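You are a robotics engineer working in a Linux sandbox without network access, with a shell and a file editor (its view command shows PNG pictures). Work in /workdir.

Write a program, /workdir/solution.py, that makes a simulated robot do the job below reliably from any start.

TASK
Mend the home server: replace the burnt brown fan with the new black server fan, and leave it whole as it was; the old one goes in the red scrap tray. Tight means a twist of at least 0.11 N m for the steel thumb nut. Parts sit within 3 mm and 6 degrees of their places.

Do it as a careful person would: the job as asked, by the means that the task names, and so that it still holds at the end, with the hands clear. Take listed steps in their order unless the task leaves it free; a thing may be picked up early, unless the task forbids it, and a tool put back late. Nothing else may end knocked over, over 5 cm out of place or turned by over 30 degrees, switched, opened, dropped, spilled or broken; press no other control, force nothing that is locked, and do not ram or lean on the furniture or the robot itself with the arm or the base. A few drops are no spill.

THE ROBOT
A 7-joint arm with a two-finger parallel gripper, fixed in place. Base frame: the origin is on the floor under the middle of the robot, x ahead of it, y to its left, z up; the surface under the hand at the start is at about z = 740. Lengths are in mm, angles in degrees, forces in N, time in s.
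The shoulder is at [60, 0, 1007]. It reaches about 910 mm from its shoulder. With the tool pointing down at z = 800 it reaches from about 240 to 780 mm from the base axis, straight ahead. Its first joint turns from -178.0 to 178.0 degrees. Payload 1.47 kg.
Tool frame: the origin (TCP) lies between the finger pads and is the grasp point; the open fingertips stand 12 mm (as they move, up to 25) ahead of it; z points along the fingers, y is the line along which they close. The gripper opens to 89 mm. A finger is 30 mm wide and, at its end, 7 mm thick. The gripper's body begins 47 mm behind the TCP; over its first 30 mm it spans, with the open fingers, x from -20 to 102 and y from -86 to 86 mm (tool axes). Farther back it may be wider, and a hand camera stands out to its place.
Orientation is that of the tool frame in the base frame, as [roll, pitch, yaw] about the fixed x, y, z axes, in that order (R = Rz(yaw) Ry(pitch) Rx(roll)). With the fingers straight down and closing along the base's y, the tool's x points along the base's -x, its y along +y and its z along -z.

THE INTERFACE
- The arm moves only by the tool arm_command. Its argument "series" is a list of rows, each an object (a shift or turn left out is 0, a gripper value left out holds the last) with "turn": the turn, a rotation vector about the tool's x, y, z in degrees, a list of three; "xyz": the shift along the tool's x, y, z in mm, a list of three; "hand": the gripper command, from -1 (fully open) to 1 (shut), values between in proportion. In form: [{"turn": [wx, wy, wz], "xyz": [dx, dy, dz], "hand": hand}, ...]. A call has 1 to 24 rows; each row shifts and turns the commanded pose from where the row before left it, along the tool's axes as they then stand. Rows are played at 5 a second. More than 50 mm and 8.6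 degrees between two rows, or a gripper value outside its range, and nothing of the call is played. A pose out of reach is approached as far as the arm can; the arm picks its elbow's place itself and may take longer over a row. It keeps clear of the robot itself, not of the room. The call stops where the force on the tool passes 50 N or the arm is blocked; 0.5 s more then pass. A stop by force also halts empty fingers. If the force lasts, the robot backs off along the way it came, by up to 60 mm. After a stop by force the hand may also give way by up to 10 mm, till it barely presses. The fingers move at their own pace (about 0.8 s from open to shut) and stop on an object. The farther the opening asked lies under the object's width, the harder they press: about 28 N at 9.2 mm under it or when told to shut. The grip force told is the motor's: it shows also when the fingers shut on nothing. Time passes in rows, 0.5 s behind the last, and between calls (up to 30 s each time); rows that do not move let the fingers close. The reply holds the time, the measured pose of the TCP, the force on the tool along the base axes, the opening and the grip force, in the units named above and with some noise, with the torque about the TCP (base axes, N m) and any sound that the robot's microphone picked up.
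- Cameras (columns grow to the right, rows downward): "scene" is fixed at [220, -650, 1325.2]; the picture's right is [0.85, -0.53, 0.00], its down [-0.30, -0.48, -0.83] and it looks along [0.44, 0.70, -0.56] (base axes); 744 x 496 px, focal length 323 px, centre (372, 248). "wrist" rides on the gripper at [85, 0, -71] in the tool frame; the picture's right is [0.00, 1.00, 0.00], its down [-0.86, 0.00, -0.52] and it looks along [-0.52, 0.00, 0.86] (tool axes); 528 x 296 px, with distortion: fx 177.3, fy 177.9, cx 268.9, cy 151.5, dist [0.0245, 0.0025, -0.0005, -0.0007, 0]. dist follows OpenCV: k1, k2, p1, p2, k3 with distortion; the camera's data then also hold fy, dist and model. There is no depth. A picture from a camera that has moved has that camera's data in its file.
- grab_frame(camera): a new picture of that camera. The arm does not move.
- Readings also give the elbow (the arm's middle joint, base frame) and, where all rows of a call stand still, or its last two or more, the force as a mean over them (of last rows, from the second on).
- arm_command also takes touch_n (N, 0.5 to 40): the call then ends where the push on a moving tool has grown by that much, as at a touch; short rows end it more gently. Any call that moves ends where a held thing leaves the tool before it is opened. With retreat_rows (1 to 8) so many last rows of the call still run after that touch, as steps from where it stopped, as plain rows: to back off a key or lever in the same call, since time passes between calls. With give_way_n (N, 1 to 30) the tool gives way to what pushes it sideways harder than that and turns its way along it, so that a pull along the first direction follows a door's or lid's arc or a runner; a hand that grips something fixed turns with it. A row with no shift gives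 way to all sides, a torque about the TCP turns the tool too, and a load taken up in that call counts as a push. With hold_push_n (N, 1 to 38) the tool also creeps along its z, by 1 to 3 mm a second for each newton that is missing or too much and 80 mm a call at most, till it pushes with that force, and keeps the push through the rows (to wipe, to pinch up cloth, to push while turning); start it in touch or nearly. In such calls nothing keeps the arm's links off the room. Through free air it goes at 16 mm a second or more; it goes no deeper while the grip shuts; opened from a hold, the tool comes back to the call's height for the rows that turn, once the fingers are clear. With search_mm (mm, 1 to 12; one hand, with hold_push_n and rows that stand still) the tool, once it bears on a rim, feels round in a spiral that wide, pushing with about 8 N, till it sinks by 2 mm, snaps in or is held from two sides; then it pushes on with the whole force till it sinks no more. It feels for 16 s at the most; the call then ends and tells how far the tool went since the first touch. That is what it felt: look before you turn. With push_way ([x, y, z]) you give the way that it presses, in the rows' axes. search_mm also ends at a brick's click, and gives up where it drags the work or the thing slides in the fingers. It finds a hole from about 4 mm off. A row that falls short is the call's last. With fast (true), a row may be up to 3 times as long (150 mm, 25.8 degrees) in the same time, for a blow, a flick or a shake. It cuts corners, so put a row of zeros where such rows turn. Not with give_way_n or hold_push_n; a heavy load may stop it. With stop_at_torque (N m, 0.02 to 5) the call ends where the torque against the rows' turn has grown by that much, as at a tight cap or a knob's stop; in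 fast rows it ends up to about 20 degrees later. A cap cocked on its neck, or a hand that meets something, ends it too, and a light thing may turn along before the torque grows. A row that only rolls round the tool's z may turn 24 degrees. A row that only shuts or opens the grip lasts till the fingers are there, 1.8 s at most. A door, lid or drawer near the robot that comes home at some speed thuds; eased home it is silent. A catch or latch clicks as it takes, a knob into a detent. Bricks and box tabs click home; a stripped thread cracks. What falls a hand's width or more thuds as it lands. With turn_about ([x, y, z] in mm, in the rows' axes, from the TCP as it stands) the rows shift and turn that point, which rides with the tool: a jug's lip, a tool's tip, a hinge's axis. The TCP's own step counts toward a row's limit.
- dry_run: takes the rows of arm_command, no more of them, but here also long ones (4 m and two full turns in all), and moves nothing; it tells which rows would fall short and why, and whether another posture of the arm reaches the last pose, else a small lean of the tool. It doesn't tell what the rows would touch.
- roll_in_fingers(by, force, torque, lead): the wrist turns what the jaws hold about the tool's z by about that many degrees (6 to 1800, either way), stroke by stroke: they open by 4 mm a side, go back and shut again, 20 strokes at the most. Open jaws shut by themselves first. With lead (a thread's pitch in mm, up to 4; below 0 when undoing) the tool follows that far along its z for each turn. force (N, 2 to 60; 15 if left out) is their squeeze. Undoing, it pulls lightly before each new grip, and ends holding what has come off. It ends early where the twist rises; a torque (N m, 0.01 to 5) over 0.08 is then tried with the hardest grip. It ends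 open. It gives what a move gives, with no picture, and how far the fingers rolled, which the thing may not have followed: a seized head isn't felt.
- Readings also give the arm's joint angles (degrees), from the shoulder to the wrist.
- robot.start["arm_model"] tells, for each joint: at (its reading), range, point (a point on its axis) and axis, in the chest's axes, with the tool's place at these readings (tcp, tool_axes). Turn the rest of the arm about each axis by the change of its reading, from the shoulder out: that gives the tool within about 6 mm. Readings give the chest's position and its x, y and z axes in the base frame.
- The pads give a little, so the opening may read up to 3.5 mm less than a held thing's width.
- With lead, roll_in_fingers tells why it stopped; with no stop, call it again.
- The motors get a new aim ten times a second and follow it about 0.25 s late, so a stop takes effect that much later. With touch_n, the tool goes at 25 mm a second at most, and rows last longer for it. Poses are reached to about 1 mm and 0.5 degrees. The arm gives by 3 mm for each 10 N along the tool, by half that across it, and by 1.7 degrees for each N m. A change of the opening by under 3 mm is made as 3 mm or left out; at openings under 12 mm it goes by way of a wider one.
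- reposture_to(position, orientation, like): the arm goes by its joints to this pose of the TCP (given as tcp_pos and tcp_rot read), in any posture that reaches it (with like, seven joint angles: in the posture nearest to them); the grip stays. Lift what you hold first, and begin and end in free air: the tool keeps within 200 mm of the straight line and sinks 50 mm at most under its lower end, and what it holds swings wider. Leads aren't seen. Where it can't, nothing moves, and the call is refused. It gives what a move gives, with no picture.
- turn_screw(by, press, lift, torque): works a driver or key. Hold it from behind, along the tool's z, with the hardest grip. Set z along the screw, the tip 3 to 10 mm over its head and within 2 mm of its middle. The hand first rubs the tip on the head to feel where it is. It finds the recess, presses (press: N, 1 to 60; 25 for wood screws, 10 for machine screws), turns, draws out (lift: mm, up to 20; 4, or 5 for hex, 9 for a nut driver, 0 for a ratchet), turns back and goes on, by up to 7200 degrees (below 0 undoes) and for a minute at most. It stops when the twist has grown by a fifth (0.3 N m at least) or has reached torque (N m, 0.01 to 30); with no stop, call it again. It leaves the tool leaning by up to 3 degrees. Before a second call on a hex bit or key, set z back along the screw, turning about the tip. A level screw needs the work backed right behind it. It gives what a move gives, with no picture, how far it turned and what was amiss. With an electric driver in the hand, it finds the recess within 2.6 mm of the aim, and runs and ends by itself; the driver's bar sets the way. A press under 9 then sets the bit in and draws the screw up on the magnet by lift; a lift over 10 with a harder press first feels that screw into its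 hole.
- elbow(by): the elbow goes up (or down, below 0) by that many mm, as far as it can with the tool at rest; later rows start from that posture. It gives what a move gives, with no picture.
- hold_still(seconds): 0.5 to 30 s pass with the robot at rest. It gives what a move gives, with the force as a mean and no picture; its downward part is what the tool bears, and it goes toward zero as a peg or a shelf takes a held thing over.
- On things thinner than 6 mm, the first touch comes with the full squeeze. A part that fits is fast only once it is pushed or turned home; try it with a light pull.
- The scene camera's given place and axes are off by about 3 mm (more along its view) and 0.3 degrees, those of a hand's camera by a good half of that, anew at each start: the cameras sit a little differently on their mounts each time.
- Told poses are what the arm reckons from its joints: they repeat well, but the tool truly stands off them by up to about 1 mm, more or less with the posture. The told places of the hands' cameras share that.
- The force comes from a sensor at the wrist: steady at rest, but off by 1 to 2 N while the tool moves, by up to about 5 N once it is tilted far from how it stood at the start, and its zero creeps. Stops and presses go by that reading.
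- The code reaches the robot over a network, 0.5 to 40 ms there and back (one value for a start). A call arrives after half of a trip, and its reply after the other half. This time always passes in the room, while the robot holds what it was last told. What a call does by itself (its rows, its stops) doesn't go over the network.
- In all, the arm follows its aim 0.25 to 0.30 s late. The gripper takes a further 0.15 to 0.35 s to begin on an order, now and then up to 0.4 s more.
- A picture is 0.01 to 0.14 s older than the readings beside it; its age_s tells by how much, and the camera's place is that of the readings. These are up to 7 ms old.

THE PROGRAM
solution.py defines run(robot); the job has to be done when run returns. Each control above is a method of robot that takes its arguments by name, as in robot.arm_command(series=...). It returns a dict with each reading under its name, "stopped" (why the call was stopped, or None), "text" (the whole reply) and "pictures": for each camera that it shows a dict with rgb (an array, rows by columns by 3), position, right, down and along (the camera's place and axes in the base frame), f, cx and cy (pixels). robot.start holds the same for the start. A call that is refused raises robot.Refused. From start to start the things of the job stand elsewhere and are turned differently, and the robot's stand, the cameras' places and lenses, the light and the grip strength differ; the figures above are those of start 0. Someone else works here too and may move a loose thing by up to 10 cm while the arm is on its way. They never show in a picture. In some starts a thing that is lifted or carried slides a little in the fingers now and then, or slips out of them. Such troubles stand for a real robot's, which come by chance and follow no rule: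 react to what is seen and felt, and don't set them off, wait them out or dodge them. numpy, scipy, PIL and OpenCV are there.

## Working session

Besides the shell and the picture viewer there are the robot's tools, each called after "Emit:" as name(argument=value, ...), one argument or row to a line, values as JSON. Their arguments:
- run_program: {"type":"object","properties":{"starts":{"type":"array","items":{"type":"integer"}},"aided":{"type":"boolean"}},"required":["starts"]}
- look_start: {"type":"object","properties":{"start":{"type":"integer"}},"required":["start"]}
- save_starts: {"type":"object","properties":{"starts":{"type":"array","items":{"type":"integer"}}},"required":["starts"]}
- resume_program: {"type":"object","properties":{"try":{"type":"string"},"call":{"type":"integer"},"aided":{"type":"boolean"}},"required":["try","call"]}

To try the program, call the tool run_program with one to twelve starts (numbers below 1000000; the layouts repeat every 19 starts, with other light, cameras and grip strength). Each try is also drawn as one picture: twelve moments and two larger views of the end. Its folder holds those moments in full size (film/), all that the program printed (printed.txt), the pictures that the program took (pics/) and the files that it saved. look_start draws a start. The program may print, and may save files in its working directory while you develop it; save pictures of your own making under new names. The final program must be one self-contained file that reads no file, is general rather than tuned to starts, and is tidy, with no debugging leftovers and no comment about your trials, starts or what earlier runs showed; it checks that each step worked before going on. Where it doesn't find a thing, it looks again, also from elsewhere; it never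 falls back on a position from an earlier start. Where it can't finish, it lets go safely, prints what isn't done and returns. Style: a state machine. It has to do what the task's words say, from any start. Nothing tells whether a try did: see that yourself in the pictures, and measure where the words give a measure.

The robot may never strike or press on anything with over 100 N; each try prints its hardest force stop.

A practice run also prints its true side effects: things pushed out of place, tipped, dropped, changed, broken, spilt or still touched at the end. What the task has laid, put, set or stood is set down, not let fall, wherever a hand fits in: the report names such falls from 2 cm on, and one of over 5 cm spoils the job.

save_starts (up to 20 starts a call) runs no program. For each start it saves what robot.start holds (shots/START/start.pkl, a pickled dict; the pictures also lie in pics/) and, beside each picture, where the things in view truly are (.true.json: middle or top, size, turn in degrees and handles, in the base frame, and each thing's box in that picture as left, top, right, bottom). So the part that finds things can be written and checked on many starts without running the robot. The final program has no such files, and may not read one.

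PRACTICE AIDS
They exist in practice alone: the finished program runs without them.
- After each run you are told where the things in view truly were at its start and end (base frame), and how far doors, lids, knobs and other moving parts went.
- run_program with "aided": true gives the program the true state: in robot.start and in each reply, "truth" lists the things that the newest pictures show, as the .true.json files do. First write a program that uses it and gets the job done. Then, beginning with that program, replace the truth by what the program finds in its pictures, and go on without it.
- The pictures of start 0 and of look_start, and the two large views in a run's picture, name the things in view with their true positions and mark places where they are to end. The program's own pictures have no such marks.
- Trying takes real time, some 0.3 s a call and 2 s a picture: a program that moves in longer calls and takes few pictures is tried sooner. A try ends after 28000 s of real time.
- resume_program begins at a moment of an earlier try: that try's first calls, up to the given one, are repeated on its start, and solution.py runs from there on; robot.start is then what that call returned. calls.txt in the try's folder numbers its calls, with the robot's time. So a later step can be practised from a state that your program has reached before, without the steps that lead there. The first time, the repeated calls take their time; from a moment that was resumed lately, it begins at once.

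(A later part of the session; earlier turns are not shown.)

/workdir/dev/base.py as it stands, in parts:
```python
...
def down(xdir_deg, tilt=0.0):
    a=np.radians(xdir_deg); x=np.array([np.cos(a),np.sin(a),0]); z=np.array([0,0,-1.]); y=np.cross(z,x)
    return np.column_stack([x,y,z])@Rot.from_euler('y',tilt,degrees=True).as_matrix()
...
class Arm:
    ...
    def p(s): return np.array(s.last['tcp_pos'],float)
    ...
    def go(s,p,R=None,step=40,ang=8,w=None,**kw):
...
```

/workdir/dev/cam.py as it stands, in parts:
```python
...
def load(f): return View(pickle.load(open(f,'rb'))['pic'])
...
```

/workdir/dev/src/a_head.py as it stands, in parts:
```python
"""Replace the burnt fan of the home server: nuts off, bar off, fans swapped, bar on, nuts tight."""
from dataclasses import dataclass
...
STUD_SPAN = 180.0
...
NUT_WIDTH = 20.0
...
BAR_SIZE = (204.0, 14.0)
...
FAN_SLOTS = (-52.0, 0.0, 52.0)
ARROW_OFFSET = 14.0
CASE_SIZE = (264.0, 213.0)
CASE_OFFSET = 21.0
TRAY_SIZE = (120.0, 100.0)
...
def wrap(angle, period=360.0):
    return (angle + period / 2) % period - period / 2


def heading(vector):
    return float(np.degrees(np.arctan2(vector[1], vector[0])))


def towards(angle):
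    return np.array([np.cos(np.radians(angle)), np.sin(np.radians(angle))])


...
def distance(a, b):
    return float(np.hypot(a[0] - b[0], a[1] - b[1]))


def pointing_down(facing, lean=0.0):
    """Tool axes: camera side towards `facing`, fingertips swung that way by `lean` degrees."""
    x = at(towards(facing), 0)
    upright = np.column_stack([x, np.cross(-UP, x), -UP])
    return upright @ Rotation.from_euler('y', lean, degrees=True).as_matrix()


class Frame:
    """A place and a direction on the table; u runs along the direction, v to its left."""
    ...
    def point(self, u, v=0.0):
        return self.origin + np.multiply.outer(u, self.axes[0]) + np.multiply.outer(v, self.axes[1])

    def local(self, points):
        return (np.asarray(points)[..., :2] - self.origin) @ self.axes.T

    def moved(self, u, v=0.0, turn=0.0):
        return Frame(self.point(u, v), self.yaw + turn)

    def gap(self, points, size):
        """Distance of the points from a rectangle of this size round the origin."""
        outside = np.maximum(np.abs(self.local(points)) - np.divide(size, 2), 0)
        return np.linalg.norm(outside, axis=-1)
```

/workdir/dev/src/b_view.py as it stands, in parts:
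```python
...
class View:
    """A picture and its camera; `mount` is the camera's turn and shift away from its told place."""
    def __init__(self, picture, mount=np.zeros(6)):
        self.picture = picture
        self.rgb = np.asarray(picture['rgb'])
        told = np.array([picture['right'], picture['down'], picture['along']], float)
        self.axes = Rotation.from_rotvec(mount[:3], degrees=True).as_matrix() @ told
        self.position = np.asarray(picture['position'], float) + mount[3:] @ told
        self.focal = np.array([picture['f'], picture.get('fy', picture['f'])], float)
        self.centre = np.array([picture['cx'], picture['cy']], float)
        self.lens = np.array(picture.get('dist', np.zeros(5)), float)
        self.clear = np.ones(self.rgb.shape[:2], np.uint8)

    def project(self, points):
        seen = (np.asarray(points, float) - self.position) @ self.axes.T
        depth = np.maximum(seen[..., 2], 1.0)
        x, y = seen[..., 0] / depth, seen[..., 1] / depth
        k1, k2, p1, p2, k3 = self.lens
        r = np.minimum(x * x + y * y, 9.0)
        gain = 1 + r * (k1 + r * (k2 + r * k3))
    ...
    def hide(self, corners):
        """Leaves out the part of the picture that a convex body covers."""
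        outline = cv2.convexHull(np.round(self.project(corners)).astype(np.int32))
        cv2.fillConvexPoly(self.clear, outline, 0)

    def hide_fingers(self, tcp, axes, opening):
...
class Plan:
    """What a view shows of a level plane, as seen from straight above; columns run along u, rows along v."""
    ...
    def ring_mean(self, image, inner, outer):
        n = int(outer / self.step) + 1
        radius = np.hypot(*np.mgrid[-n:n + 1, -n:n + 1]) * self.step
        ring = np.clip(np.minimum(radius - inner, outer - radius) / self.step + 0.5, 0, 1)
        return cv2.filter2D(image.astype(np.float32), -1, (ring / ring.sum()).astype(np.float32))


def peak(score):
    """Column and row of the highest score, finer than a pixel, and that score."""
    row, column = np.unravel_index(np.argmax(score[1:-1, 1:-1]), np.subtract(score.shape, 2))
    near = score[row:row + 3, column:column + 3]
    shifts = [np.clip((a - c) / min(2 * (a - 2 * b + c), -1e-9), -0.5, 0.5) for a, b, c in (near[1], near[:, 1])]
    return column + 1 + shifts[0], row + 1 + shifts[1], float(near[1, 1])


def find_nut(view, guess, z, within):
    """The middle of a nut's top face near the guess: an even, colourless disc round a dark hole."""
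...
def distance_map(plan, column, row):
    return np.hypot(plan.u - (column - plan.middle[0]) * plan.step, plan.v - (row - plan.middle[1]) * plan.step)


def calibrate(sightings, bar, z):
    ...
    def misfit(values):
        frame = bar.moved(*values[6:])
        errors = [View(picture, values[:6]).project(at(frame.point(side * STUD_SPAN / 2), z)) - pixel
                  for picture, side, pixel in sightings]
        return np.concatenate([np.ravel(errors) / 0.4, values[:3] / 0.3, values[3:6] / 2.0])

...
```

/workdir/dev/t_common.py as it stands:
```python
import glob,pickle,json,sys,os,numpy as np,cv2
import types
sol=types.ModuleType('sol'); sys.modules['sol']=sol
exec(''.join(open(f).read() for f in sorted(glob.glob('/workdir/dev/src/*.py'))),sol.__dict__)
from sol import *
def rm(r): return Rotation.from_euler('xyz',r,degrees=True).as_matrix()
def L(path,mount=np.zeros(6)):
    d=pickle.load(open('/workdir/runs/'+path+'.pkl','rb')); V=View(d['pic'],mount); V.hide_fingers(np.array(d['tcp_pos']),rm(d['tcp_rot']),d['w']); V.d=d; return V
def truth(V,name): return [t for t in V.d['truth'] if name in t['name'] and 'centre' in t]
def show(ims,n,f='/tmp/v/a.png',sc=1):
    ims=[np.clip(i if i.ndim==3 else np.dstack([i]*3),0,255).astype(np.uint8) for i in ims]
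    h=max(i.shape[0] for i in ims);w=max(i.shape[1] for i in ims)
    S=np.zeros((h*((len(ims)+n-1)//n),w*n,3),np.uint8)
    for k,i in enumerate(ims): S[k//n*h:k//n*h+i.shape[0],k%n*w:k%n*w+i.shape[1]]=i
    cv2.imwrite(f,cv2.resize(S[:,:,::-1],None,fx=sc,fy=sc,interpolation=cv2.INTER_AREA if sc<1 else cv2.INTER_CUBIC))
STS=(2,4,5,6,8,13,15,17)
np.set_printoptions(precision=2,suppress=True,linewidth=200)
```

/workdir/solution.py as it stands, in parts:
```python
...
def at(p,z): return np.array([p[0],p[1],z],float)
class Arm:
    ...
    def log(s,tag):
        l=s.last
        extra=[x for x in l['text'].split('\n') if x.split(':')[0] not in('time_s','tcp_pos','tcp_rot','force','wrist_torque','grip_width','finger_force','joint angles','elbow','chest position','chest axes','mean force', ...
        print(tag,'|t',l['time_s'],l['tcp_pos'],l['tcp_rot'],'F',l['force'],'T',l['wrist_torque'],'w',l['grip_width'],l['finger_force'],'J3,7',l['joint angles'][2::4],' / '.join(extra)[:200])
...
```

View /tmp/v/a.png

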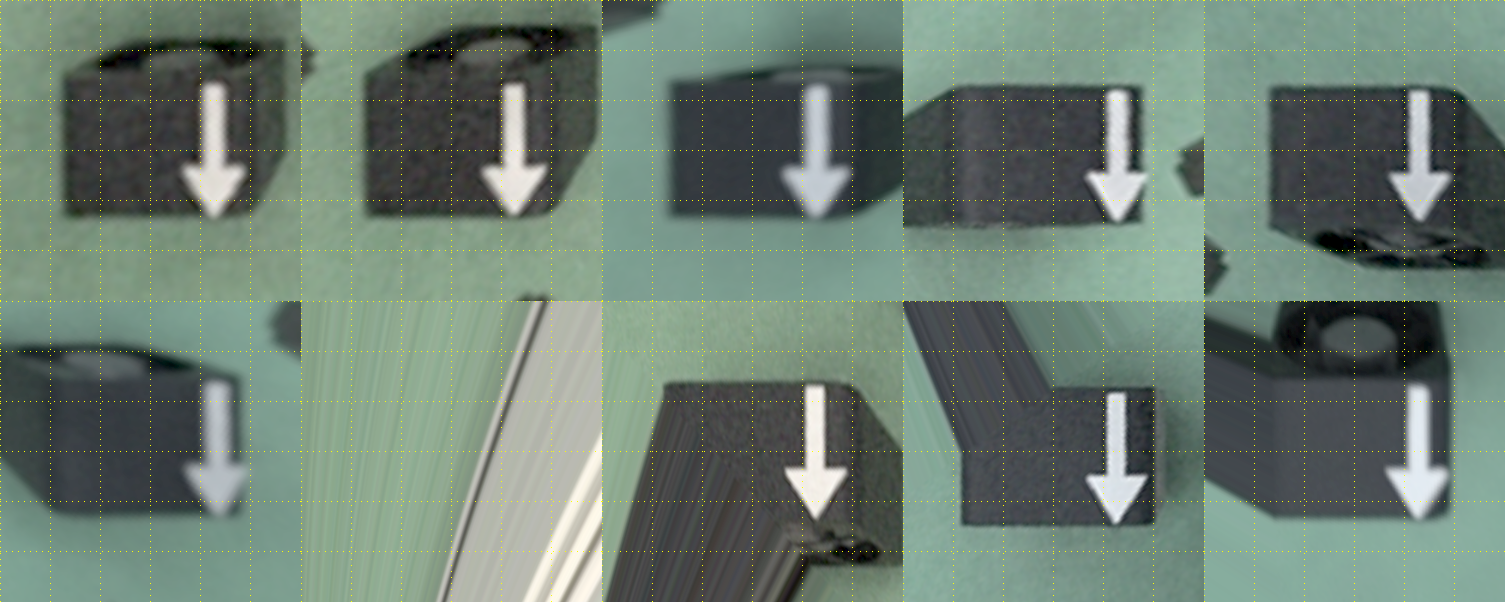

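```bash
cd /workdir/dev && sed -i 's/^ARROW_OFFSET = 14.0/ARROW_OFFSET = 13.0/' src/a_head.py && sed -i 's|values\[3:6\] / 2.0\]|values[3:6] / (2, 2, 4)]|' src/b_view.py && cat > src/c_find.py <<'E'
def blueness(rgb):
    red, green, blue = np.moveaxis(rgb, -1, 0)
    return np.clip((blue - np.maximum(red, 0.4 * red + 0.6 * green)) / (blue + 25) / 0.4 - 0.25, 0, 1)


def redness(rgb):
    red, green, blue = np.moveaxis(rgb, -1, 0)
    return np.clip((red - np.maximum(green, blue)) / (red + 15) / 0.25 - 0.8, 0, 1)


def box(u, v, length, width):
    """Signed distance from a rectangle's outline, below zero inside."""
    return np.maximum(np.abs(u) - length / 2, np.abs(v) - width / 2)


def arrow_shape(u, v):
    across = np.abs(u - ARROW_OFFSET)
    shaft = box(across, v + 4.5, 4.2, 18.0)
    head = np.maximum(3.0 - v, 0.86 * across + 0.51 * (v - 13.7))
    return np.minimum(shaft, head), box(u - 2, v, 36, 27) < 0


def bar_shape(u, v):
    hole = 3.25 - np.hypot(np.abs(u) - STUD_SPAN / 2, v)
    return np.maximum(box(u, v, *BAR_SIZE), hole), (box(u, v, *BAR_SIZE) < 9) & (np.abs(u) > 20)


def bar_hole_shape(u, v):
    return np.maximum(np.abs(v) - BAR_SIZE[1] / 2, 3.25 - np.hypot(u, v)), box(u, v, 14, 12) < 0


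def clamped_bar_shape(u, v):
    return box(u, v, STUD_SPAN - NUT_WIDTH, BAR_SIZE[1] + 2), box(u, v, 290, 70) < 0


def tray_shape(u, v):
    return box(u, v, *TRAY_SIZE), box(u, v, *TRAY_SIZE) < 25


def match(plan, image, shape, radius, turns, faint, allowed=True):
    """Where a shape, bright on dark, fits the image best: its frame and the correlation.

    `shape` gives the signed distance from its outline and the part of the plane that counts;
    a contrast as low as `faint` is marked down."""
    n = int(radius / plan.step)
    grid = np.dstack(np.meshgrid(*[np.arange(-n, n + 1) * plan.step] * 2))
    seen = plan.seen.astype(np.float32)
    image = (image * seen).astype(np.float32)

    def total(values, weights):
        return cv2.filter2D(values, -1, weights.astype(np.float32), borderType=cv2.BORDER_CONSTANT)

    best, best_score = None, -1.0
    for turn in turns:
        outline, counts = shape(*np.moveaxis(Frame((0, 0), turn).local(grid), -1, 0))
        weight = counts / counts.sum()
        drawn = np.clip(0.5 - outline / (2 * plan.step), 0, 1)
        share = np.maximum(total(seen, weight), 0.05)
        mean, drawn_mean = total(image, weight) / share, total(seen, weight * drawn) / share
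        spread = np.maximum(total(image ** 2, weight) / share - mean ** 2, 0)
        full_spread = np.sum(weight * drawn ** 2) - np.sum(weight * drawn) ** 2
        drawn_spread = np.maximum(total(seen, weight * drawn ** 2) / share - drawn_mean ** 2, 0.6 * full_spread)
        joint = total(image, weight * drawn) / share - mean * drawn_mean
        score = joint / np.sqrt((spread + faint ** 2) * drawn_spread) * np.minimum(share / 0.6, 1) * allowed
        column, row, top = peak(score)
        if top > best_score:
            best, best_score = Frame(plan.point(column, row), plan.frame.yaw + turn), top
    return best, best_score


def find_shape(view, guess, z, within, turn_range, shape, radius, paint, faint, steps):
    """Matches a shape near a guessed frame, first roughly and then finely."""
    turn_step = min(np.degrees(2.5 * steps[0] / radius), 9.0)
    for step in steps:
        plan = Plan(view, guess, z, within + radius, step)
        turns = np.arange(-(turn_range // turn_step), turn_range // turn_step + 1) * turn_step
        guess, score = match(plan, paint(plan.rgb), shape, radius, turns, faint, np.hypot(plan.u, plan.v) <= within)
        within, turn_range, turn_step = 3 * step, min(turn_range, turn_step), turn_step / 5
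    return guess, score


def brightness(rgb):
    return rgb.mean(axis=2)


def find_fan(view, guess, z, within, turn_range=180):
    """A fan by the white arrow on its top; the arrow points along the frame's v."""
    frame, score = find_shape(view, guess, z, within, turn_range, arrow_shape, 26, brightness, 10, (1.0, 0.4))
    top = Plan(view, frame.moved(-4), z, (9, 10), 1.0).grey
    arrow = Plan(view, frame.moved(ARROW_OFFSET), z, (1, 8), 1.0).grey
    return frame if score > 0.68 and arrow.mean() > 2 * top.mean() else None


def find_bar(view, guess, z, within, turn_range=90):
    frame, score = find_shape(view, guess, z, within, turn_range, bar_shape, 114, blueness, 0.1, (2.0, 0.7))
    return frame if score > 0.7 else None


def find_tray(view, guess, z, within):
    frame, score = find_shape(view, guess, z, within, 90, tray_shape, 115, redness, 0.1, (5.0, 2.5))
    return frame if score > 0.7 else None


def find_clamped_bars(view, around, z, within, count):
    """The likeliest places of a blue bar between two nuts, best first, each with its score."""
    plan = Plan(view, Frame(around), z, within + 150, 5.0)
    allowed = np.hypot(plan.u, plan.v) <= within
    found = []
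    for _ in range(count):
        rough, score = match(plan, blueness(plan.rgb), clamped_bar_shape, 150, range(-90, 90, 6), 0.05, allowed)
        if score < 0.45:
            break
        allowed &= rough.gap(plan.xy, (0, 0)) > 100
        found.append(find_shape(view, rough, z, 12, 6, clamped_bar_shape, 150, blueness, 0.05, (2.0,)))
    return sorted(found, key=lambda entry: -entry[1])


def texture(plan):
    """The fine pattern of a plan, free of its lighting."""
    fine, broad = (cv2.GaussianBlur(plan.grey, (0, 0), width / plan.step) for width in (1.2 * plan.step, 8))
    return (fine - broad) / (broad + 20) * cv2.erode(plan.seen.astype(np.uint8), np.ones((9, 9)))


class Likeness:
    """The server's looks from one pose of the hand, by which it is found again as its parts come and go."""

    def __init__(self, view, frame, z):
        self.z = z
        self.patterns = {}
        for step in (2.5, 1.0):
            plan = Plan(view, frame, z, (135, 130), step)
            lasting = (box(plan.u, plan.v - CASE_OFFSET, *CASE_SIZE) < -4) & (np.abs(plan.v) > 24)
            self.patterns[step] = (texture(plan) * lasting).astype(np.float32)

    def best(self, view, guess, step, within, turns):
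        pattern = self.patterns[step]
        found = []
        for turn in turns:
            plan = Plan(view, guess.moved(0, 0, turn), self.z, np.add((135, 130), within), step)
            image = texture(plan).astype(np.float32)
            energy = cv2.matchTemplate(image ** 2, (pattern != 0).astype(np.float32), cv2.TM_CCORR)
            score = cv2.matchTemplate(image, pattern, cv2.TM_CCORR) / np.sqrt((energy + 1) * np.sum(pattern ** 2))
            column, row, top = peak(score)
            found.append((top, plan.point(column + pattern.shape[1] // 2, row + pattern.shape[0] // 2)))
        scores = np.array([top for top, _ in found])
        index, _, top = peak(np.tile(np.pad(scores, 1, 'reflect'), (3, 1)))
        return Frame(found[int(scores.argmax())][1], guess.yaw + np.interp(index - 1, range(len(turns)), turns)), top

    def find(self, view, guess):
        """The bar's frame as the view shows it, or None."""
        frame, score = self.best(view, guess, 1.0, 6, np.arange(-1.5, 1.6, 0.5))
        if score < 0.7:
            rough, _ = self.best(view, guess, 2.5, 130, np.arange(-40, 41, 2.5))
            frame, score = self.best(view, rough, 1.0, 8, np.arange(-2.5, 2.6, 0.5))
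        return frame if score > 0.3 else None


E
cat > t_find.py <<'E'
from t_common import *
import time
cal=pickle.load(open('cal.pkl','rb'))
def err(f,t,per=360): 
    if f is None: return None
    T=Frame(t['centre'],t['yaw']); return (T.local(f.origin).round(1).tolist(),round(float(wrap(f.yaw-T.yaw,per)),1))
for st in STS:
    m,o,y=cal[st]; bar=Frame(o,y); G=lambda n:L(f'007_start{st}/{n}',m)
    lk=Likeness(G('c0'),bar,770); out=[]
    for nm,g in (('c9',bar),('c9',bar.moved(50,-60,15)),('c2',bar),('c1',bar),('o0',bar),('c5',bar)):
        t=time.time(); f=lk.find(G(nm),g); sc=lk.best(G(nm),f or bar,1.0,6,[-.5,0,.5])[1]
        out.append(f'{nm} '+('None' if f is None else f'{bar.local(f.origin)} {f.yaw-bar.yaw:.2f}')+f' s{sc:.2f} t{time.time()-t:.1f}')
    print(st,' | '.join(out))
    fan=[t for t in truth(G('o0'),'black')+truth(G('o1'),'black') if t['centre'][2]<762][0]
    print('   fan',[(nm,err(find_fan(G(nm),Frame(fan['centre']).moved(20,10),780,60),fan)) for nm in ('o0','o1','c3','c6','f0','f1')])
    tray=truth(G('t0'),'tray')[0]
    print('   tray',[(nm,err(find_tray(G(nm),Frame(tray['centre']).moved(20,10),760,120),tray,180)) for nm in ('o2','c5','c4','t0')])
E
python t_find.py
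```

```text
2 c9 [ 0.06 -0.07] 0.01 s0.97 t0.2 | c9 [ 0.07 -0.07] 0.03 s0.97 t0.7 | c2 [-1.2   0.56] -0.18 s0.85 t0.2 | c1 [-7.46  0.54] -0.22 s0.72 t0.7 | o0 [ 1.21 -1.86] 0.30 s0.75 t0.2 | c5 [ 8.77 -0.06] 0.14 s0.70 t0.8
   fan [('o0', ([-0.2, -0.3], 1.5)), ('o1', ([-0.7, 0.3], 0.4)), ('c3', None), ('c6', ([-0.4, 0.5], -0.4)), ('f0', ([-0.3, 0.2], 0.7)), ('f1', ([-0.5, 0.3], 0.4))]
   tray [('o2', None), ('c5', ([-13.3, 2.5], -0.3)), ('c4', None), ('t0', ([2.8, 1.9], -0.3))]
4 c9 [0.25 0.  ] 0.02 s0.97 t0.2 | c9 [ 0.26 -0.  ] 0.02 s0.97 t0.8 | c2 [-1.19  0.67] -0.12 s0.84 t0.2 | c1 [-7.59  0.7 ] -0.17 s0.73 t0.8 | o0 [ 0.73 -1.13] 0.19 s0.80 t0.2 | c5 [8.28 0.06] 0.15 s0.71 t0.7
   fan [('o0', ([1.3, -0.2], 2.8)), ('o1', ([0.4, -0.5], 2.8)), ('c3', None), ('c6', ([-0.3, 0.2], 1.7)), ('f0', ([-0.0, 0.4], 0.6)), ('f1', ([-0.2, 0.6], 0.6))]
   tray [('o2', ([-1.4, 2.3], -0.8)), ('c5', None), ('c4', None), ('t0', ([1.8, 1.6], -0.8))]
5 c9 [-0.17 -0.26] 0.03 s0.96 t0.2 | c9 [-0.17 -0.27] 0.03 s0.96 t0.7 | c2 [-1.06  0.39] -0.17 s0.84 t0.2 | c1 [-7.29  0.47] -0.29 s0.71 t0.7 | o0 [ 1.48 -4.08] 0.48 s0.65 t0.7 | c5 [ 7.57 -0.43] 0.34 s0.69 t0.8
   fan [('o0', ([-2.9, 0.7], 2.5)), ('o1', ([-2.4, 1.2], 0.3)), ('c3', None), ('c6', None), ('f0', ([-0.8, 0.5], -0.8)), ('f1', None)]
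   tray [('o2', ([-1.0, 0.8], 1.1)), ('c5', ([-10.9, 1.3], -0.1)), ('c4', ([21.5, -1.2], 2.4)), ('t0', ([2.5, 1.6], -0.1))]
6 c9 [-0.13  0.07] 0.05 s0.97 t0.2 | c9 [-0.12  0.07] 0.04 s0.97 t0.8 | c2 [-0.83  0.76] -0.13 s0.83 t0.2 | c1 [-5.49  0.98] -0.60 s0.72 t0.2 | o0 [ 1.43 -3.15] 0.33 s0.67 t0.7 | c5 [6.99 0.34] 0.18 s0.69 t0.7
   fan [('o0', ([-1.8, 2.4], -2.0)), ('o1', ([-1.0, 1.2], 0.2)), ('c3', ([-0.7, 1.6], -2.0)), ('c6', ([-0.5, 1.2], 0.2)), ('f0', ([-0.7, 1.2], 0.2)), ('f1', ([-0.2, 1.4], 0.2))]
   tray [('o2', ([-1.1, 1.4], 0.1)), ('c5', ([-12.6, 4.3], 0.1)), ('c4', ([16.0, -1.8], 1.4)), ('t0', ([0.6, 2.8], 0.1))]
8 c9 [ 0.14 -0.07] 0.03 s0.97 t0.2 | c9 [ 0.16 -0.07] 0.04 s0.97 t0.8 | c2 [-0.87  0.48] -0.18 s0.83 t0.2 | c1 [-7.26  0.63] -0.13 s0.71 t0.8 | o0 [ 0.89 -2.27] 0.23 s0.73 t0.2 | c5 [ 7.96 -0.26] 0.25 s0.69 t0.8
   fan [('o0', None), ('o1', ([-0.7, 0.2], 0.1)), ('c3', None), ('c6', None), ('f0', ([-0.8, 0.0], 2.3)), ('f1', None)]
   tray [('o2', ([0.7, 1.6], -0.3)), ('c5', ([-13.0, 1.7], 0.9)), ('c4', ([19.6, -2.5], 0.9)), ('t0', ([0.4, 1.7], -0.3))]
13 c9 [-0.4   0.04] 0.11 s0.96 t0.2 | c9 [-0.39  0.04] 0.11 s0.96 t0.8 | c2 [-0.71  0.76] -0.22 s0.83 t0.2 | c1 [-6.79  0.89] -0.37 s0.70 t0.7 | o0 [ 0.63 -1.  ] 0.31 s0.78 t0.2 | c5 [7.79 0.15] 0.28 s0.69 t0.8
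   fan [('o0', ([0.3, 2.4], 0.9)), ('o1', ([-0.0, 2.2], -0.2)), ('c3', ([0.1, 2.2], -0.2)), ('c6', ([-0.5, 1.7], -0.2)), ('f0', ([-0.0, 1.8], -0.2)), ('f1', ([-0.0, 1.6], -0.2))]
   tray [('o2', None), ('c5', ([-13.7, -0.1], -0.3)), ('c4', None), ('t0', ([2.5, 0.1], -0.3))]
15 c9 [ 0.02 -0.3 ] 0.06 s0.97 t0.2 | c9 [ 0.04 -0.31] 0.07 s0.97 t0.8 | c2 [-1.07  0.3 ] -0.10 s0.84 t0.2 | c1 [-7.29  0.27] -0.20 s0.71 t0.8 | o0 [ 1.3  -2.32] 0.28 s0.66 t0.7 | c5 [8.48 0.03] 0.37 s0.69 t0.8
   fan [('o0', ([-0.7, 0.8], 0.4)), ('o1', ([-0.7, 0.4], 0.4)), ('c3', None), ('c6', ([-0.4, 0.7], -0.7)), ('f0', ([-0.8, -0.1], 0.4)), ('f1', ([1.4, 14.7], -63.5))]
   tray [('o2', ([1.4, 1.7], 0.2)), ('c5', ([-10.4, 1.8], 0.2)), ('c4', ([22.0, -1.2], 2.7)), ('t0', ([-1.0, 2.2], -1.1))]
17 c9 [0.15 0.3 ] 0.01 s0.98 t0.2 | c9 [0.16 0.31] 0.04 s0.98 t0.8 | c2 [-1.36  0.97] -0.08 s0.83 t0.2 | c1 [-5.49  0.78] -0.40 s0.73 t0.2 | o0 [ 1.23 -3.01] 0.25 s0.68 t0.7 | c5 [ 8.71 -0.08] 0.30 s0.70 t0.8
   fan [('o0', None), ('o1', ([-0.7, -0.6], -0.6)), ('c3', None), ('c6', None), ('f0', ([0.1, -0.1], -0.6)), ('f1', ([0.3, 0.0], -0.6))]
   tray [('o2', ([-0.3, 0.7], -0.4)), ('c5', ([-9.3, 1.5], -0.4)), ('c4', ([17.3, -1.8], 2.1)), ('t0', ([3.1, 0.9], -0.4))]
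```

```bash
cd /workdir/dev && cat > t_srv.py <<'E'
from t_common import *
import time
for st in range(19):
    d=pickle.load(open(f'../shots/{st}/start.pkl','rb')); T=[]
    for f in glob.glob(f'../shots/{st}/pics/*.true.json'): T+=json.load(open(f))['things']
    b=[t for t in T if 'bar' in t['name']][0]; B=Frame(b['centre'],b['yaw']); out=[]; t=time.time()
    for cam in ('scene','wrist'):
        V=View(d['pictures'][cam])
        out.append(cam+' '+' '.join(f'{distance(f.origin,B.origin):.0f}/{wrap(f.yaw-B.yaw,180):.0f}:{s:.2f}' for f,s in find_clamped_bars(V,(60,0),793,800,3)))
    print(st,' | '.join(out),'t%.1f'%(time.time()-t))
for st in STS:
    out=[]
    for nm in ('o0','o1','o2'):
        V=L(f'007_start{st}/{nm}'); b=truth(L(f'007_start{st}/c0'),'bar')[0]; B=Frame(b['centre'],b['yaw'])
        out.append(nm+' '+' '.join(f'{distance(f.origin,B.origin):.0f}/{wrap(f.yaw-B.yaw,180):.0f}:{s:.2f}' for f,s in find_clamped_bars(V,(60,0),793,800,3)))
    print(st,' | '.join(out))
E
python t_srv.py
```

```text
0 scene 18/-2:0.59 872/-12:0.48 533/12:0.47 | wrist 2/0:0.81 t8.4
1 scene 4/-2:0.76 1024/2:0.65 316/-6:0.51 | wrist 2/2:0.75 285/-62:0.47 t10.0
2 scene 5/-1:0.91 1070/-37:0.48 1003/-19:0.48 | wrist 3/-1:0.84 t8.3
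3 scene 1/-0:0.92 | wrist 10/-0:0.90 278/-16:0.48 479/70:0.42 t8.3
4 scene 7/-3:0.60 229/-29:0.53 513/-47:0.45 | wrist 4/1:0.81 233/-23:0.59 245/-59:0.47 t10.2
5 scene 11/-0:0.71 272/16:0.52 | wrist 8/0:0.79 287/20:0.58 t10.2
6 scene 4/-2:0.64 | wrist 8/0:0.58 426/-82:0.58 98/0:0.51 t8.3
7 scene 11/-1:0.69 262/-3:0.53 | wrist 12/-1:0.89 t8.1
8 scene 8/-4:0.64 239/-2:0.50 502/-30:0.44 | wrist 3/0:0.82 246/-28:0.46 t10.1
9 scene 8/1:0.67 244/-9:0.55 705/-23:0.55 | wrist 5/1:0.90 243/-7:0.57 249/-31:0.48 t10.3
10 scene 6/0:0.92 628/16:0.51 540/-74:0.48 | wrist 4/0:0.86 245/16:0.51 t10.1
11 scene 7/0:0.92 1102/-62:0.53 1039/18:0.52 | wrist 5/0:0.84 315/20:0.55 261/4:0.48 t10.2
12 scene 8/1:0.91 1057/87:0.73 1256/87:0.66 | wrist 4/1:0.82 t8.4
13 scene 3/1:0.90 590/43:0.52 1062/-75:0.50 | wrist 4/1:0.80 267/-41:0.50 t9.9
14 scene 11/-1:0.73 220/9:0.49 539/-21:0.42 | wrist 8/3:0.78 203/11:0.51 t9.9
15 scene 7/-1:0.90 | wrist 3/-1:0.85 t6.3
16 scene 11/-0:0.68 239/-4:0.52 510/-22:0.45 | wrist 4/2:0.77 275/6:0.54 239/-18:0.44 t10.0
17 scene 1/-0:0.92 | wrist 8/-0:0.78 321/6:0.48 t7.9
18 scene 2/0:0.92 640/16:0.45 | wrist 4/2:0.82 246/16:0.47 t9.5
2 o0 2/-1:0.93 187/-7:0.43 | o1 12/9:0.46 | o2 6/-1:0.92 182/-3:0.49
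4 o0 1/1:0.93 232/-21:0.48 | o1 27/1:0.67 | o2 3/1:0.91 236/-21:0.55 232/-35:0.51
5 o0 5/0:0.92 279/18:0.64 | o1  | o2 7/0:0.91 239/12:0.54
6 o0 2/0:0.93 | o1  | o2 4/0:0.92
8 o0 1/0:0.93 | o1 1094/-80:0.42 | o2 5/2:0.92 190/-28:0.55
13 o0 4/1:0.93 249/-29:0.45 | o1 3/-1:0.78 | o2 5/1:0.92 272/-9:0.60 1028/-69:0.46
15 o0 4/-1:0.94 1126/-47:0.49 | o1  | o2 7/-1:0.92
17 o0 4/-0:0.93 376/18:0.59 | o1 330/18:0.59 | o2 7/-0:0.91 309/20:0.55
```

```bash
cd /workdir/dev && cat > src/d_table.py <<'E'
def case_gap(server, points):
    return server.moved(0, CASE_OFFSET).gap(points, CASE_SIZE)


class Table:
    """A map of the table round the server: where it is bare, and where something tall stands on it."""
    STEP = 3.0

    def __init__(self, views, server, z):
        self.z, self.server, self.views = z, server, views
        self.plans = [Plan(view, Frame(server.origin), z, 600, self.STEP) for view in views]
        self.xy = self.plans[0].xy
        gap = case_gap(server, self.xy)
        beside = (gap > 30) & (gap < 110) & (np.abs(server.local(self.xy)[..., 1]) < 90)
        self.colour = np.median(np.concatenate([plan.rgb[beside & plan.seen] for plan in self.plans]), axis=0)
        bare = np.any([self.shows_bare(plan) for plan in self.plans], axis=0) & (gap > 3)
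        _, labels, stats, _ = cv2.connectedComponentsWithStats(opened(bare, 3))
        self.bare = (labels > 0) & (stats[labels, cv2.CC_STAT_AREA] * self.STEP ** 2 > 8000)
        top = np.zeros(self.bare.shape, np.uint8)
        cv2.fillConvexPoly(top, cv2.convexHull(cv2.findNonZero(self.bare.astype(np.uint8))), 1)
        self.top = top > 0
        red = np.any([redness(plan.rgb) > 0.5 for plan in self.plans], axis=0)
        self.tall = opened(self.top & ~self.bare & ~red & (gap > 25), 25) > 0

    def shows_bare(self, plan):
        smooth = cv2.GaussianBlur(plan.rgb, (0, 0), 1.0) + 1
        light = smooth.sum(axis=2)
        tint = np.linalg.norm(smooth / light[..., None] - self.colour / self.colour.sum(), axis=2)
        return plan.seen & (tint < 0.045) & (light > 0.4 * self.colour.sum())

    def room(self, free):
        return cv2.distanceTransform(free.astype(np.uint8), cv2.DIST_L2, 5) * self.STEP

    def read(self, image, points):
        cells = np.round(self.plans[0].frame.local(points) / self.STEP).astype(int) + self.plans[0].middle
        cells = np.clip(cells, 0, np.subtract(image.shape[::-1], 1))
        return image[cells[..., 1], cells[..., 0]]

    def headroom(self, point, facing):
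        """How far the hand's body stays from anything tall."""
        body = Frame(point, facing).point(*np.meshgrid((-25, 40, 110), (-88, 0, 88)))
        return float(self.read(self.room(~self.tall), body).min())

    def patches(self, paint, size):
        """Middles of the patches of some paint that lie on the table outside the server, likeliest first."""
        found = []
        for plan in self.plans:
            painted = paint(plan) * (self.top & plan.seen & (case_gap(self.server, self.xy) > 5))
            around = plan.ring_mean(self.shows_bare(plan), size + 10, size + 25)
            score = plan.ring_mean(painted, -1, size / 2) * np.minimum(around, 0.6)
            for _ in range(4):
                column, row, top = peak(score)
                if top > 0.1:
                    found.append((top, plan.point(column, row)))
                score[distance_map(plan, column, row) < size + 20] = 0
        places = []
        for _, point in sorted(found, key=lambda entry: -entry[0]):
            if all(distance(point, other) > 45 for other in places):
                places.append(point)
        return places

    def dark(self, plan):
        return plan.grey < 0.4 * self.colour.mean()

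    def pale(self, plan):
        return ~self.shows_bare(plan) & ~self.dark(plan) & (np.ptp(plan.rgb, axis=2) < 0.3 * plan.grey)


def opened(mask, size):
    return cv2.morphologyEx(mask.astype(np.uint8), cv2.MORPH_OPEN,
                            cv2.getStructuringElement(cv2.MORPH_ELLIPSE, (size, size)))


E
cat > t_tab.py <<'E'
from t_common import *
import time
cal=pickle.load(open('cal.pkl','rb')); ims=[]
for st in STS:
    m,o,y=cal[st]; bar=Frame(o,y); G=lambda n:L(f'007_start{st}/{n}',m)
    t=time.time(); T=Table([G(n) for n in('o0','o1','o2','c5','t0')],bar,740)
    fan=[t for t in truth(G('o0'),'black')+truth(G('o1'),'black') if t['centre'][2]<762][0]; tray=truth(G('t0'),'tray')[0]
    print(st,T.colour,'fan',[round(distance(p,fan['centre'])) for p in T.patches(T.dark,36)],'tray',[round(distance(p,tray['centre'])) for p in T.patches(lambda p:redness(p.rgb),90)],'pale',len(T.patches(T.pale,18)),'%.1f'%(time.time()-t))
    im=T.plans[0].rgb*0.6; im[T.bare,1]+=90; im[T.tall,0]+=120; im[T.top&~T.bare,2]+=80
    ims.append(im[::-1])
show(ims,4)
E
python t_tab.py
```

```text
2 [118. 156. 120.] fan [492, 625, 633, 3, 481, 56, 561] tray [6, 106, 58, 79] pale 17 0.8
4 [ 92. 134. 117.] fan [542, 5, 416, 433, 63, 502, 343] tray [17, 50, 74] pale 13 0.8
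5 [101. 145. 128.] fan [19, 565, 697, 704, 571, 638, 329, 192] tray [13, 112, 98] pale 13 0.7
6 [102. 124. 105.] fan [28, 523, 525, 379, 395, 391, 472, 245, 123, 509] tray [9, 121] pale 13 0.7
8 [ 91. 128. 105.] fan [46, 632, 626, 492, 494, 561, 13, 263] tray [7, 105] pale 17 0.8
13 [ 92. 134. 115.] fan [7, 605, 462, 612, 449, 64, 548, 289, 543] tray [34, 15] pale 14 0.7
15 [108. 139. 111.] fan [13, 589, 587, 429, 446, 525] tray [5, 107] pale 13 0.7
17 [ 99. 144. 124.] fan [12, 552, 559, 424, 436, 498, 328] tray [4, 116, 74] pale 14 0.8
```

View /tmp/v/a.png

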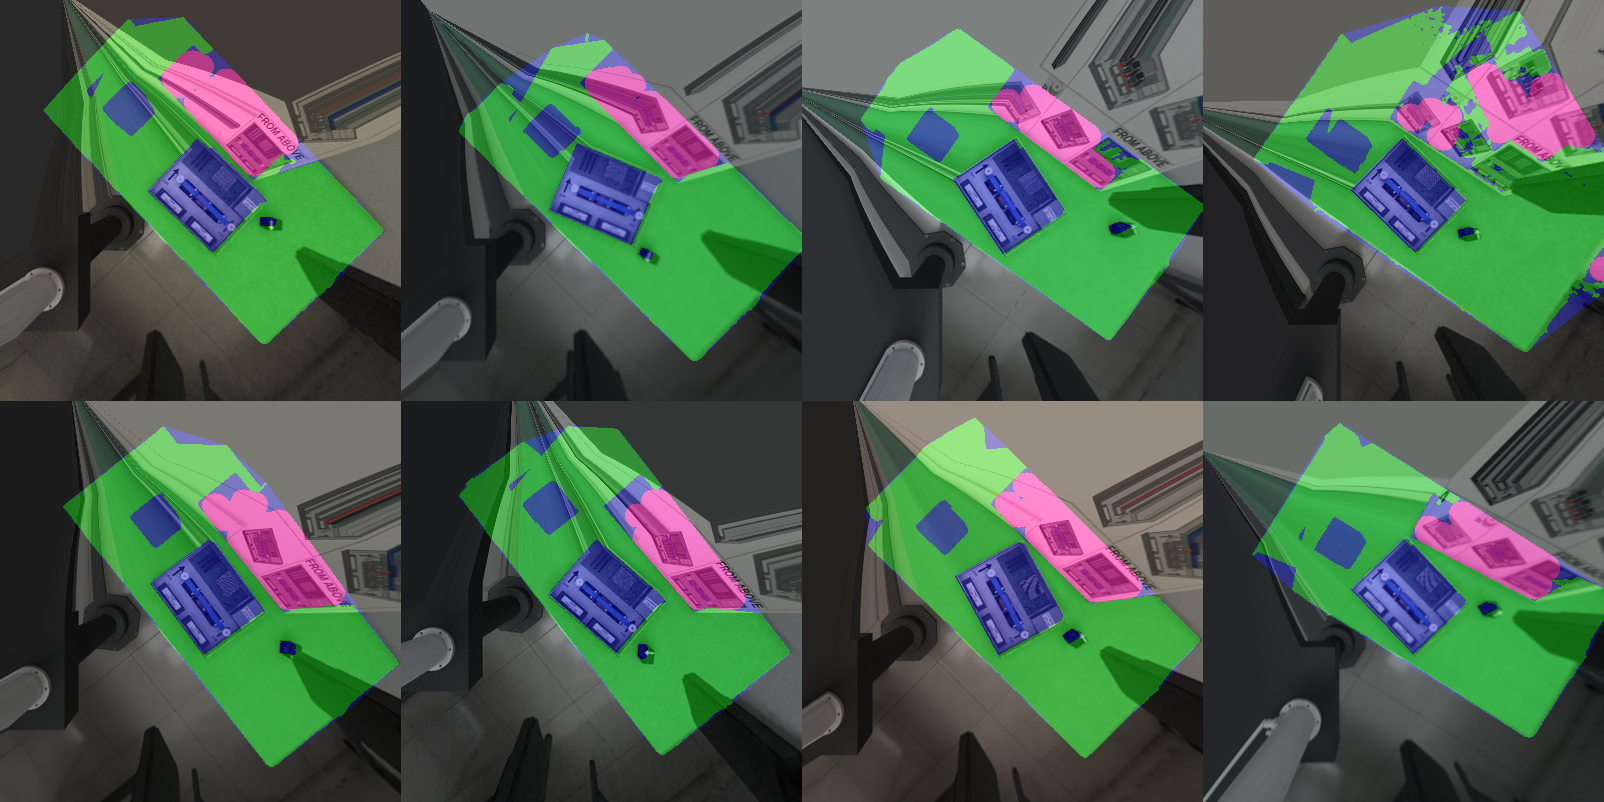

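```bash
cd /workdir/dev && python - <<'E'
s=open('src/d_table.py').read()
s=s.replace("""        tint = np.linalg.norm(smooth / light[..., None] - self.colour / self.colour.sum(), axis=2)
        return plan.seen & (tint < 0.045) & (light > 0.4 * self.colour.sum())""","""        hue = self.colour / self.colour.sum()
        tolerance = np.clip(0.45 * np.linalg.norm(hue - 1 / 3), 0.02, 0.045)
        same = np.linalg.norm(smooth / light[..., None] - hue, axis=2) < tolerance
        return plan.seen & same & (light > 0.4 * self.colour.sum())""")
s=s.replace("""        found = []
        for plan in self.plans:
            painted = paint(plan) * (self.top & plan.seen & (case_gap(self.server, self.xy) > 5))""","""        found = []
        where = self.top & ~self.tall & (case_gap(self.server, self.xy) > 5) & (self.room(self.bare) < 20)
        for plan in self.plans:
            painted = paint(plan) * (where & plan.seen)""")
open('src/d_table.py','w').write(s)
E
cat > src/e_arm.py <<'E'
# ---------------------------------------------------------------- the arm

class Dropped(Exception):
    """The held thing has left the fingers."""


class Failed(Exception):
    """A step did not work; it may be tried again."""


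class Hopeless(Exception):
    """The job cannot be finished."""


@dataclass
class Pose:
    point: np.ndarray
    z: float
    facing: float
    lean: float = 0.0

    @property
    def position(self):
        return at(self.point, self.z)

    @property
    def axes(self):
        return pointing_down(self.facing, self.lean)

    def at_height(self, z):
        return Pose(self.point, z, self.facing, self.lean)


class Arm:
    """Moves in the base frame, by keeping track of the commanded pose that the rows count from."""
    STILL = {'xyz': [0, 0, 0]}

    def __init__(self, robot):
        self.robot = robot
        self.reading = robot.start
        self.aim, self.aim_axes = self.position, self.axes
        self.held_width = None
        model = robot.start['arm_model']
        joints = np.array(model['point'], float)
        along = np.array(model['tool_axes'], float)[2]
        hand = np.array(model['tcp']) - joints[4]
        self.shoulder = np.array(robot.start['chest position']) + joints[0] @ np.array(robot.start['chest axes'])
        self.span = np.linalg.norm(joints[3] - joints[1]) + np.linalg.norm(joints[4] - joints[3])
        self.hand_length = abs(hand @ along)
        self.hand_offset = np.linalg.norm(np.cross(hand, along))

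    @property
    def position(self):
        return np.array(self.reading['tcp_pos'], float)

    @property
    def axes(self):
        return Rotation.from_euler('xyz', self.reading['tcp_rot'], degrees=True).as_matrix()

    @property
    def pose(self):
        """The commanded pose, without any sideways tilt."""
        facing = heading(self.aim_axes[:, 1]) + 90
        lean = np.degrees(np.arcsin(self.aim_axes[:2, 2] @ towards(facing)))
        return Pose(self.aim[:2], self.aim[2], facing, lean if abs(lean) > 4 else 0.0)

    @property
    def opening(self):
        return float(self.reading['grip_width'])

    def bearing(self, point):
        return heading(np.subtract(point[:2], self.shoulder[:2]))

    def radius(self, point):
        return distance(point, self.shoulder)

    def twist(self, point, facing):
        """How far the last joint stands from its middle."""
        return wrap(facing - self.bearing(point))

    def reaches(self, pose, margin=8.0):
        along = pose.axes[:, 2]
        flange = pose.position - self.hand_length * along - self.shoulder
        across = flange - (flange @ along) * along
        wrist = flange - self.hand_offset * across / np.linalg.norm(across)
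        return np.linalg.norm(wrist) < self.span - margin and self.radius(pose.point) > 300

    def leaning(self, point, heights, facing):
        """The most upright pose that reaches the point at all of these heights, or None."""
        outward = np.sign(np.cos(np.radians(self.twist(point, facing))))
        for lean in (0, 5, 10, 15, 20, 25, 30, 35):
            poses = [Pose(point, z, facing, outward * lean) for z in heights]
            if all(map(self.reaches, poses)) and poses[0].lean > -16:
                return poses[0]
        return None

    def play(self, rows, **limits):
        """Plays one call; returns whether it was stopped."""
        start = self.aim
        for row in rows:
            self.aim = self.aim + self.aim_axes @ np.array(row.get('xyz', (0, 0, 0)), float)
            self.aim_axes = self.aim_axes @ Rotation.from_rotvec(row.get('turn', (0, 0, 0)), degrees=True).as_matrix()
        self.reading = self.robot.arm_command(series=rows, **limits)
        stopped = bool(self.reading['stopped'])
        way = self.aim - start
        if stopped and 'touch_n' in limits and way @ way > 1:
            self.aim = start + way * np.clip((self.position - start) @ way / (way @ way), 0, 1)
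        elif stopped or 'hold_push_n' in limits:
            self.aim, self.aim_axes = self.position, self.axes
        pressing = np.linalg.norm(self.reading['force']) > 3
        if np.linalg.norm(self.aim - self.position) > (5.0 if pressing else 1.6):
            self.aim = self.position
        if Rotation.from_matrix(self.aim_axes.T @ self.axes).magnitude() > np.radians(2.0 if pressing else 0.7):
            self.aim_axes = self.axes
        if self.held_width and (self.opening < self.held_width - 5 or self.lost_hold()):
            self.held_width = None
            raise Dropped
        return stopped

    def lost_hold(self):
        return any(word in str(self.reading['stopped']) for word in ('left', 'slip', 'lost', 'fell'))

    def rows_along(self, poses, step, opening):
        rows, position, axes = [], self.aim, self.aim_axes
        for pose in poses:
            swing = (self.twist(pose.point, pose.facing) - self.twist(position, heading(axes[:, 1]) + 90)
                     + wrap(self.bearing(pose.point) - self.bearing(position)))
            swing = np.radians(swing) * UP
            tilt = (Rotation.from_rotvec(-swing) * Rotation.from_matrix(pose.axes @ axes.T)).as_rotvec()
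            shift = pose.position - position
            turn = np.degrees(np.linalg.norm(swing) + np.linalg.norm(tilt))
            count = int(max(np.linalg.norm(shift) / step, turn / 8.2)) + 1
            first = axes
            for share in np.arange(1, count + 1) / count:
                following = (Rotation.from_rotvec(swing * share) * Rotation.from_rotvec(tilt * share)).as_matrix() @ first
                rows.append({'xyz': (shift / count @ axes).tolist(),
                             'turn': Rotation.from_matrix(axes.T @ following).as_rotvec(degrees=True).tolist()})
                axes = following
            position = pose.position
        if opening is not None:
            rows[0]['hand'] = self.command(opening)
        return rows

    def move(self, *poses, step=35.0, opening=None):
        """Goes through free air by way of the poses."""
        for _ in range(2):
            rows = self.rows_along(poses, step, opening) + [self.STILL]
            while rows:
                count = 20 if 24 < len(rows) < 28 else 24
                if self.play(rows[:count]):
                    raise Failed('the arm was stopped on its way: %s' % self.reading['stopped'])
                rows = rows[count:]
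            if np.linalg.norm(self.position - poses[-1].position) < 1.6:
                return
            poses = poses[-1:]
        if np.linalg.norm(self.position - poses[-1].position) > 4:
            raise Failed('a pose is out of reach')

    def feel(self, z, force, step=1.5):
        """Goes straight down or up to a height; returns whether a touch of that force came first."""
        while abs(z - self.aim[2]) > 0.05:
            count = min(int(abs(z - self.aim[2]) / step) + 1, 24)
            shift = np.clip((z - self.aim[2]) / count, -step, step) * UP
            goal = self.aim[2] + count * shift[2]
            if self.play([{'xyz': (shift @ self.aim_axes).tolist()}] * count, touch_n=force):
                return True
            if abs(goal - z) < 0.05:
                break
        return False

    def feel_in(self, force):
        """Searches round the place of a touch till the held part sinks in."""
        self.play([self.STILL] * 4, hold_push_n=force, search_mm=4)

    def roll(self, angle, sink=0.0, **limits):
        """Turns about the tool's axis, clockwise from above; returns whether a limit stopped it."""
        count = int(abs(angle) / limits.pop('per_row', 23.5)) + 1
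        return self.play([{'turn': [0, 0, angle / count], 'xyz': [0, 0, sink / count]}] * count, **limits)

    def weight(self):
        """The downward pull on the tool at rest."""
        self.reading = self.robot.hold_still(seconds=0.5)
        return -float(self.reading['force'][2])

    @staticmethod
    def command(opening):
        return float(np.clip(1 - 2 * opening / FULL_OPENING, -1, 1))

    def set_fingers(self, opening):
        self.held_width = None
        self.play([{'hand': self.command(opening)}])

    def grip(self, width, squeeze=10.0):
        """Shuts on a thing of this width; returns whether that is what the fingers met."""
        self.set_fingers(max(width - squeeze, 0))
        return width - 4 < self.opening < width + 2

    def reposture(self, pose):
        """Goes to a pose with the elbow up and in line."""
        like = [self.bearing(pose.point), 25, 0, 100, 0, 60, -self.twist(pose.point, pose.facing)]
        self.reading = self.robot.reposture_to(
            position=pose.position.tolist(), like=[float(angle) for angle in like],
            orientation=Rotation.from_matrix(pose.axes).as_euler('xyz', degrees=True).tolist())
        self.aim, self.aim_axes = pose.position, pose.axes
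        if self.reading['stopped'] or np.linalg.norm(self.position - self.aim) > 2:
            self.aim, self.aim_axes = self.position, self.axes


E
cat > src/f_job.py <<'E'
# ---------------------------------------------------------------- the job

@dataclass(frozen=True)
class Kind:
    """How a kind of part is held: `hold` is the TCP's height over its underside, `mark` that of the face it is seen by."""
    width: float
    opening: float
    hold: float
    mark: float
    seat: float


NUT = Kind(NUT_WIDTH, 36, 27.0, NUT_HEIGHT, BAR_SEAT + BAR_PLATE)
BAR = Kind(HANDLE_WIDTH, 30, 30.0, BAR_PLATE, BAR_SEAT)
FAN = Kind(FAN_SIZE[1], 44, 45.0, FAN_HEIGHT, FAN_SEAT)

TRAVEL = 120.0
LOOK = 200.0
OVERVIEW = 345.0
STROKE = 200.0
STROKE_LEAD = PITCH * STROKE / 360
LOOSE_NUT_RISE = 5.0
SEATED_TORQUE = 0.12
TIGHT_TORQUE = 0.2
TRIES = 6


@dataclass(eq=False)
class Part:
    name: str
    kind: Kind
    place: str
    slot: float = 0.0
    frame: Frame = None
    offset: float = 0.0
    flipped: bool = False
    tight: bool = True


class Job:
    """The state machine: each state is a method that returns the next one."""

    def __init__(self, robot):
        self.robot = robot
        self.arm = Arm(robot)
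        self.mount = np.zeros(6)
        self.table_z = 740.0
        self.server = self.table = self.tray = None
        self.stations = {}
        self.air = 0.0
        self.nuts = [Part(name, NUT, 'server', side * STUD_SPAN / 2)
                     for name, side in (('left nut', -1), ('right nut', 1))]
        self.bar = Part('bar', BAR, 'server')
        self.old_fan = Part('burnt fan', FAN, 'server')
        self.new_fan = Part('new fan', FAN, 'lost')
        self.parts = [*self.nuts, self.bar, self.old_fan, self.new_fan]
        self.part = None

    def run(self):
        state, setbacks = self.find_server, {}
        while state:
            try:
                state = state()
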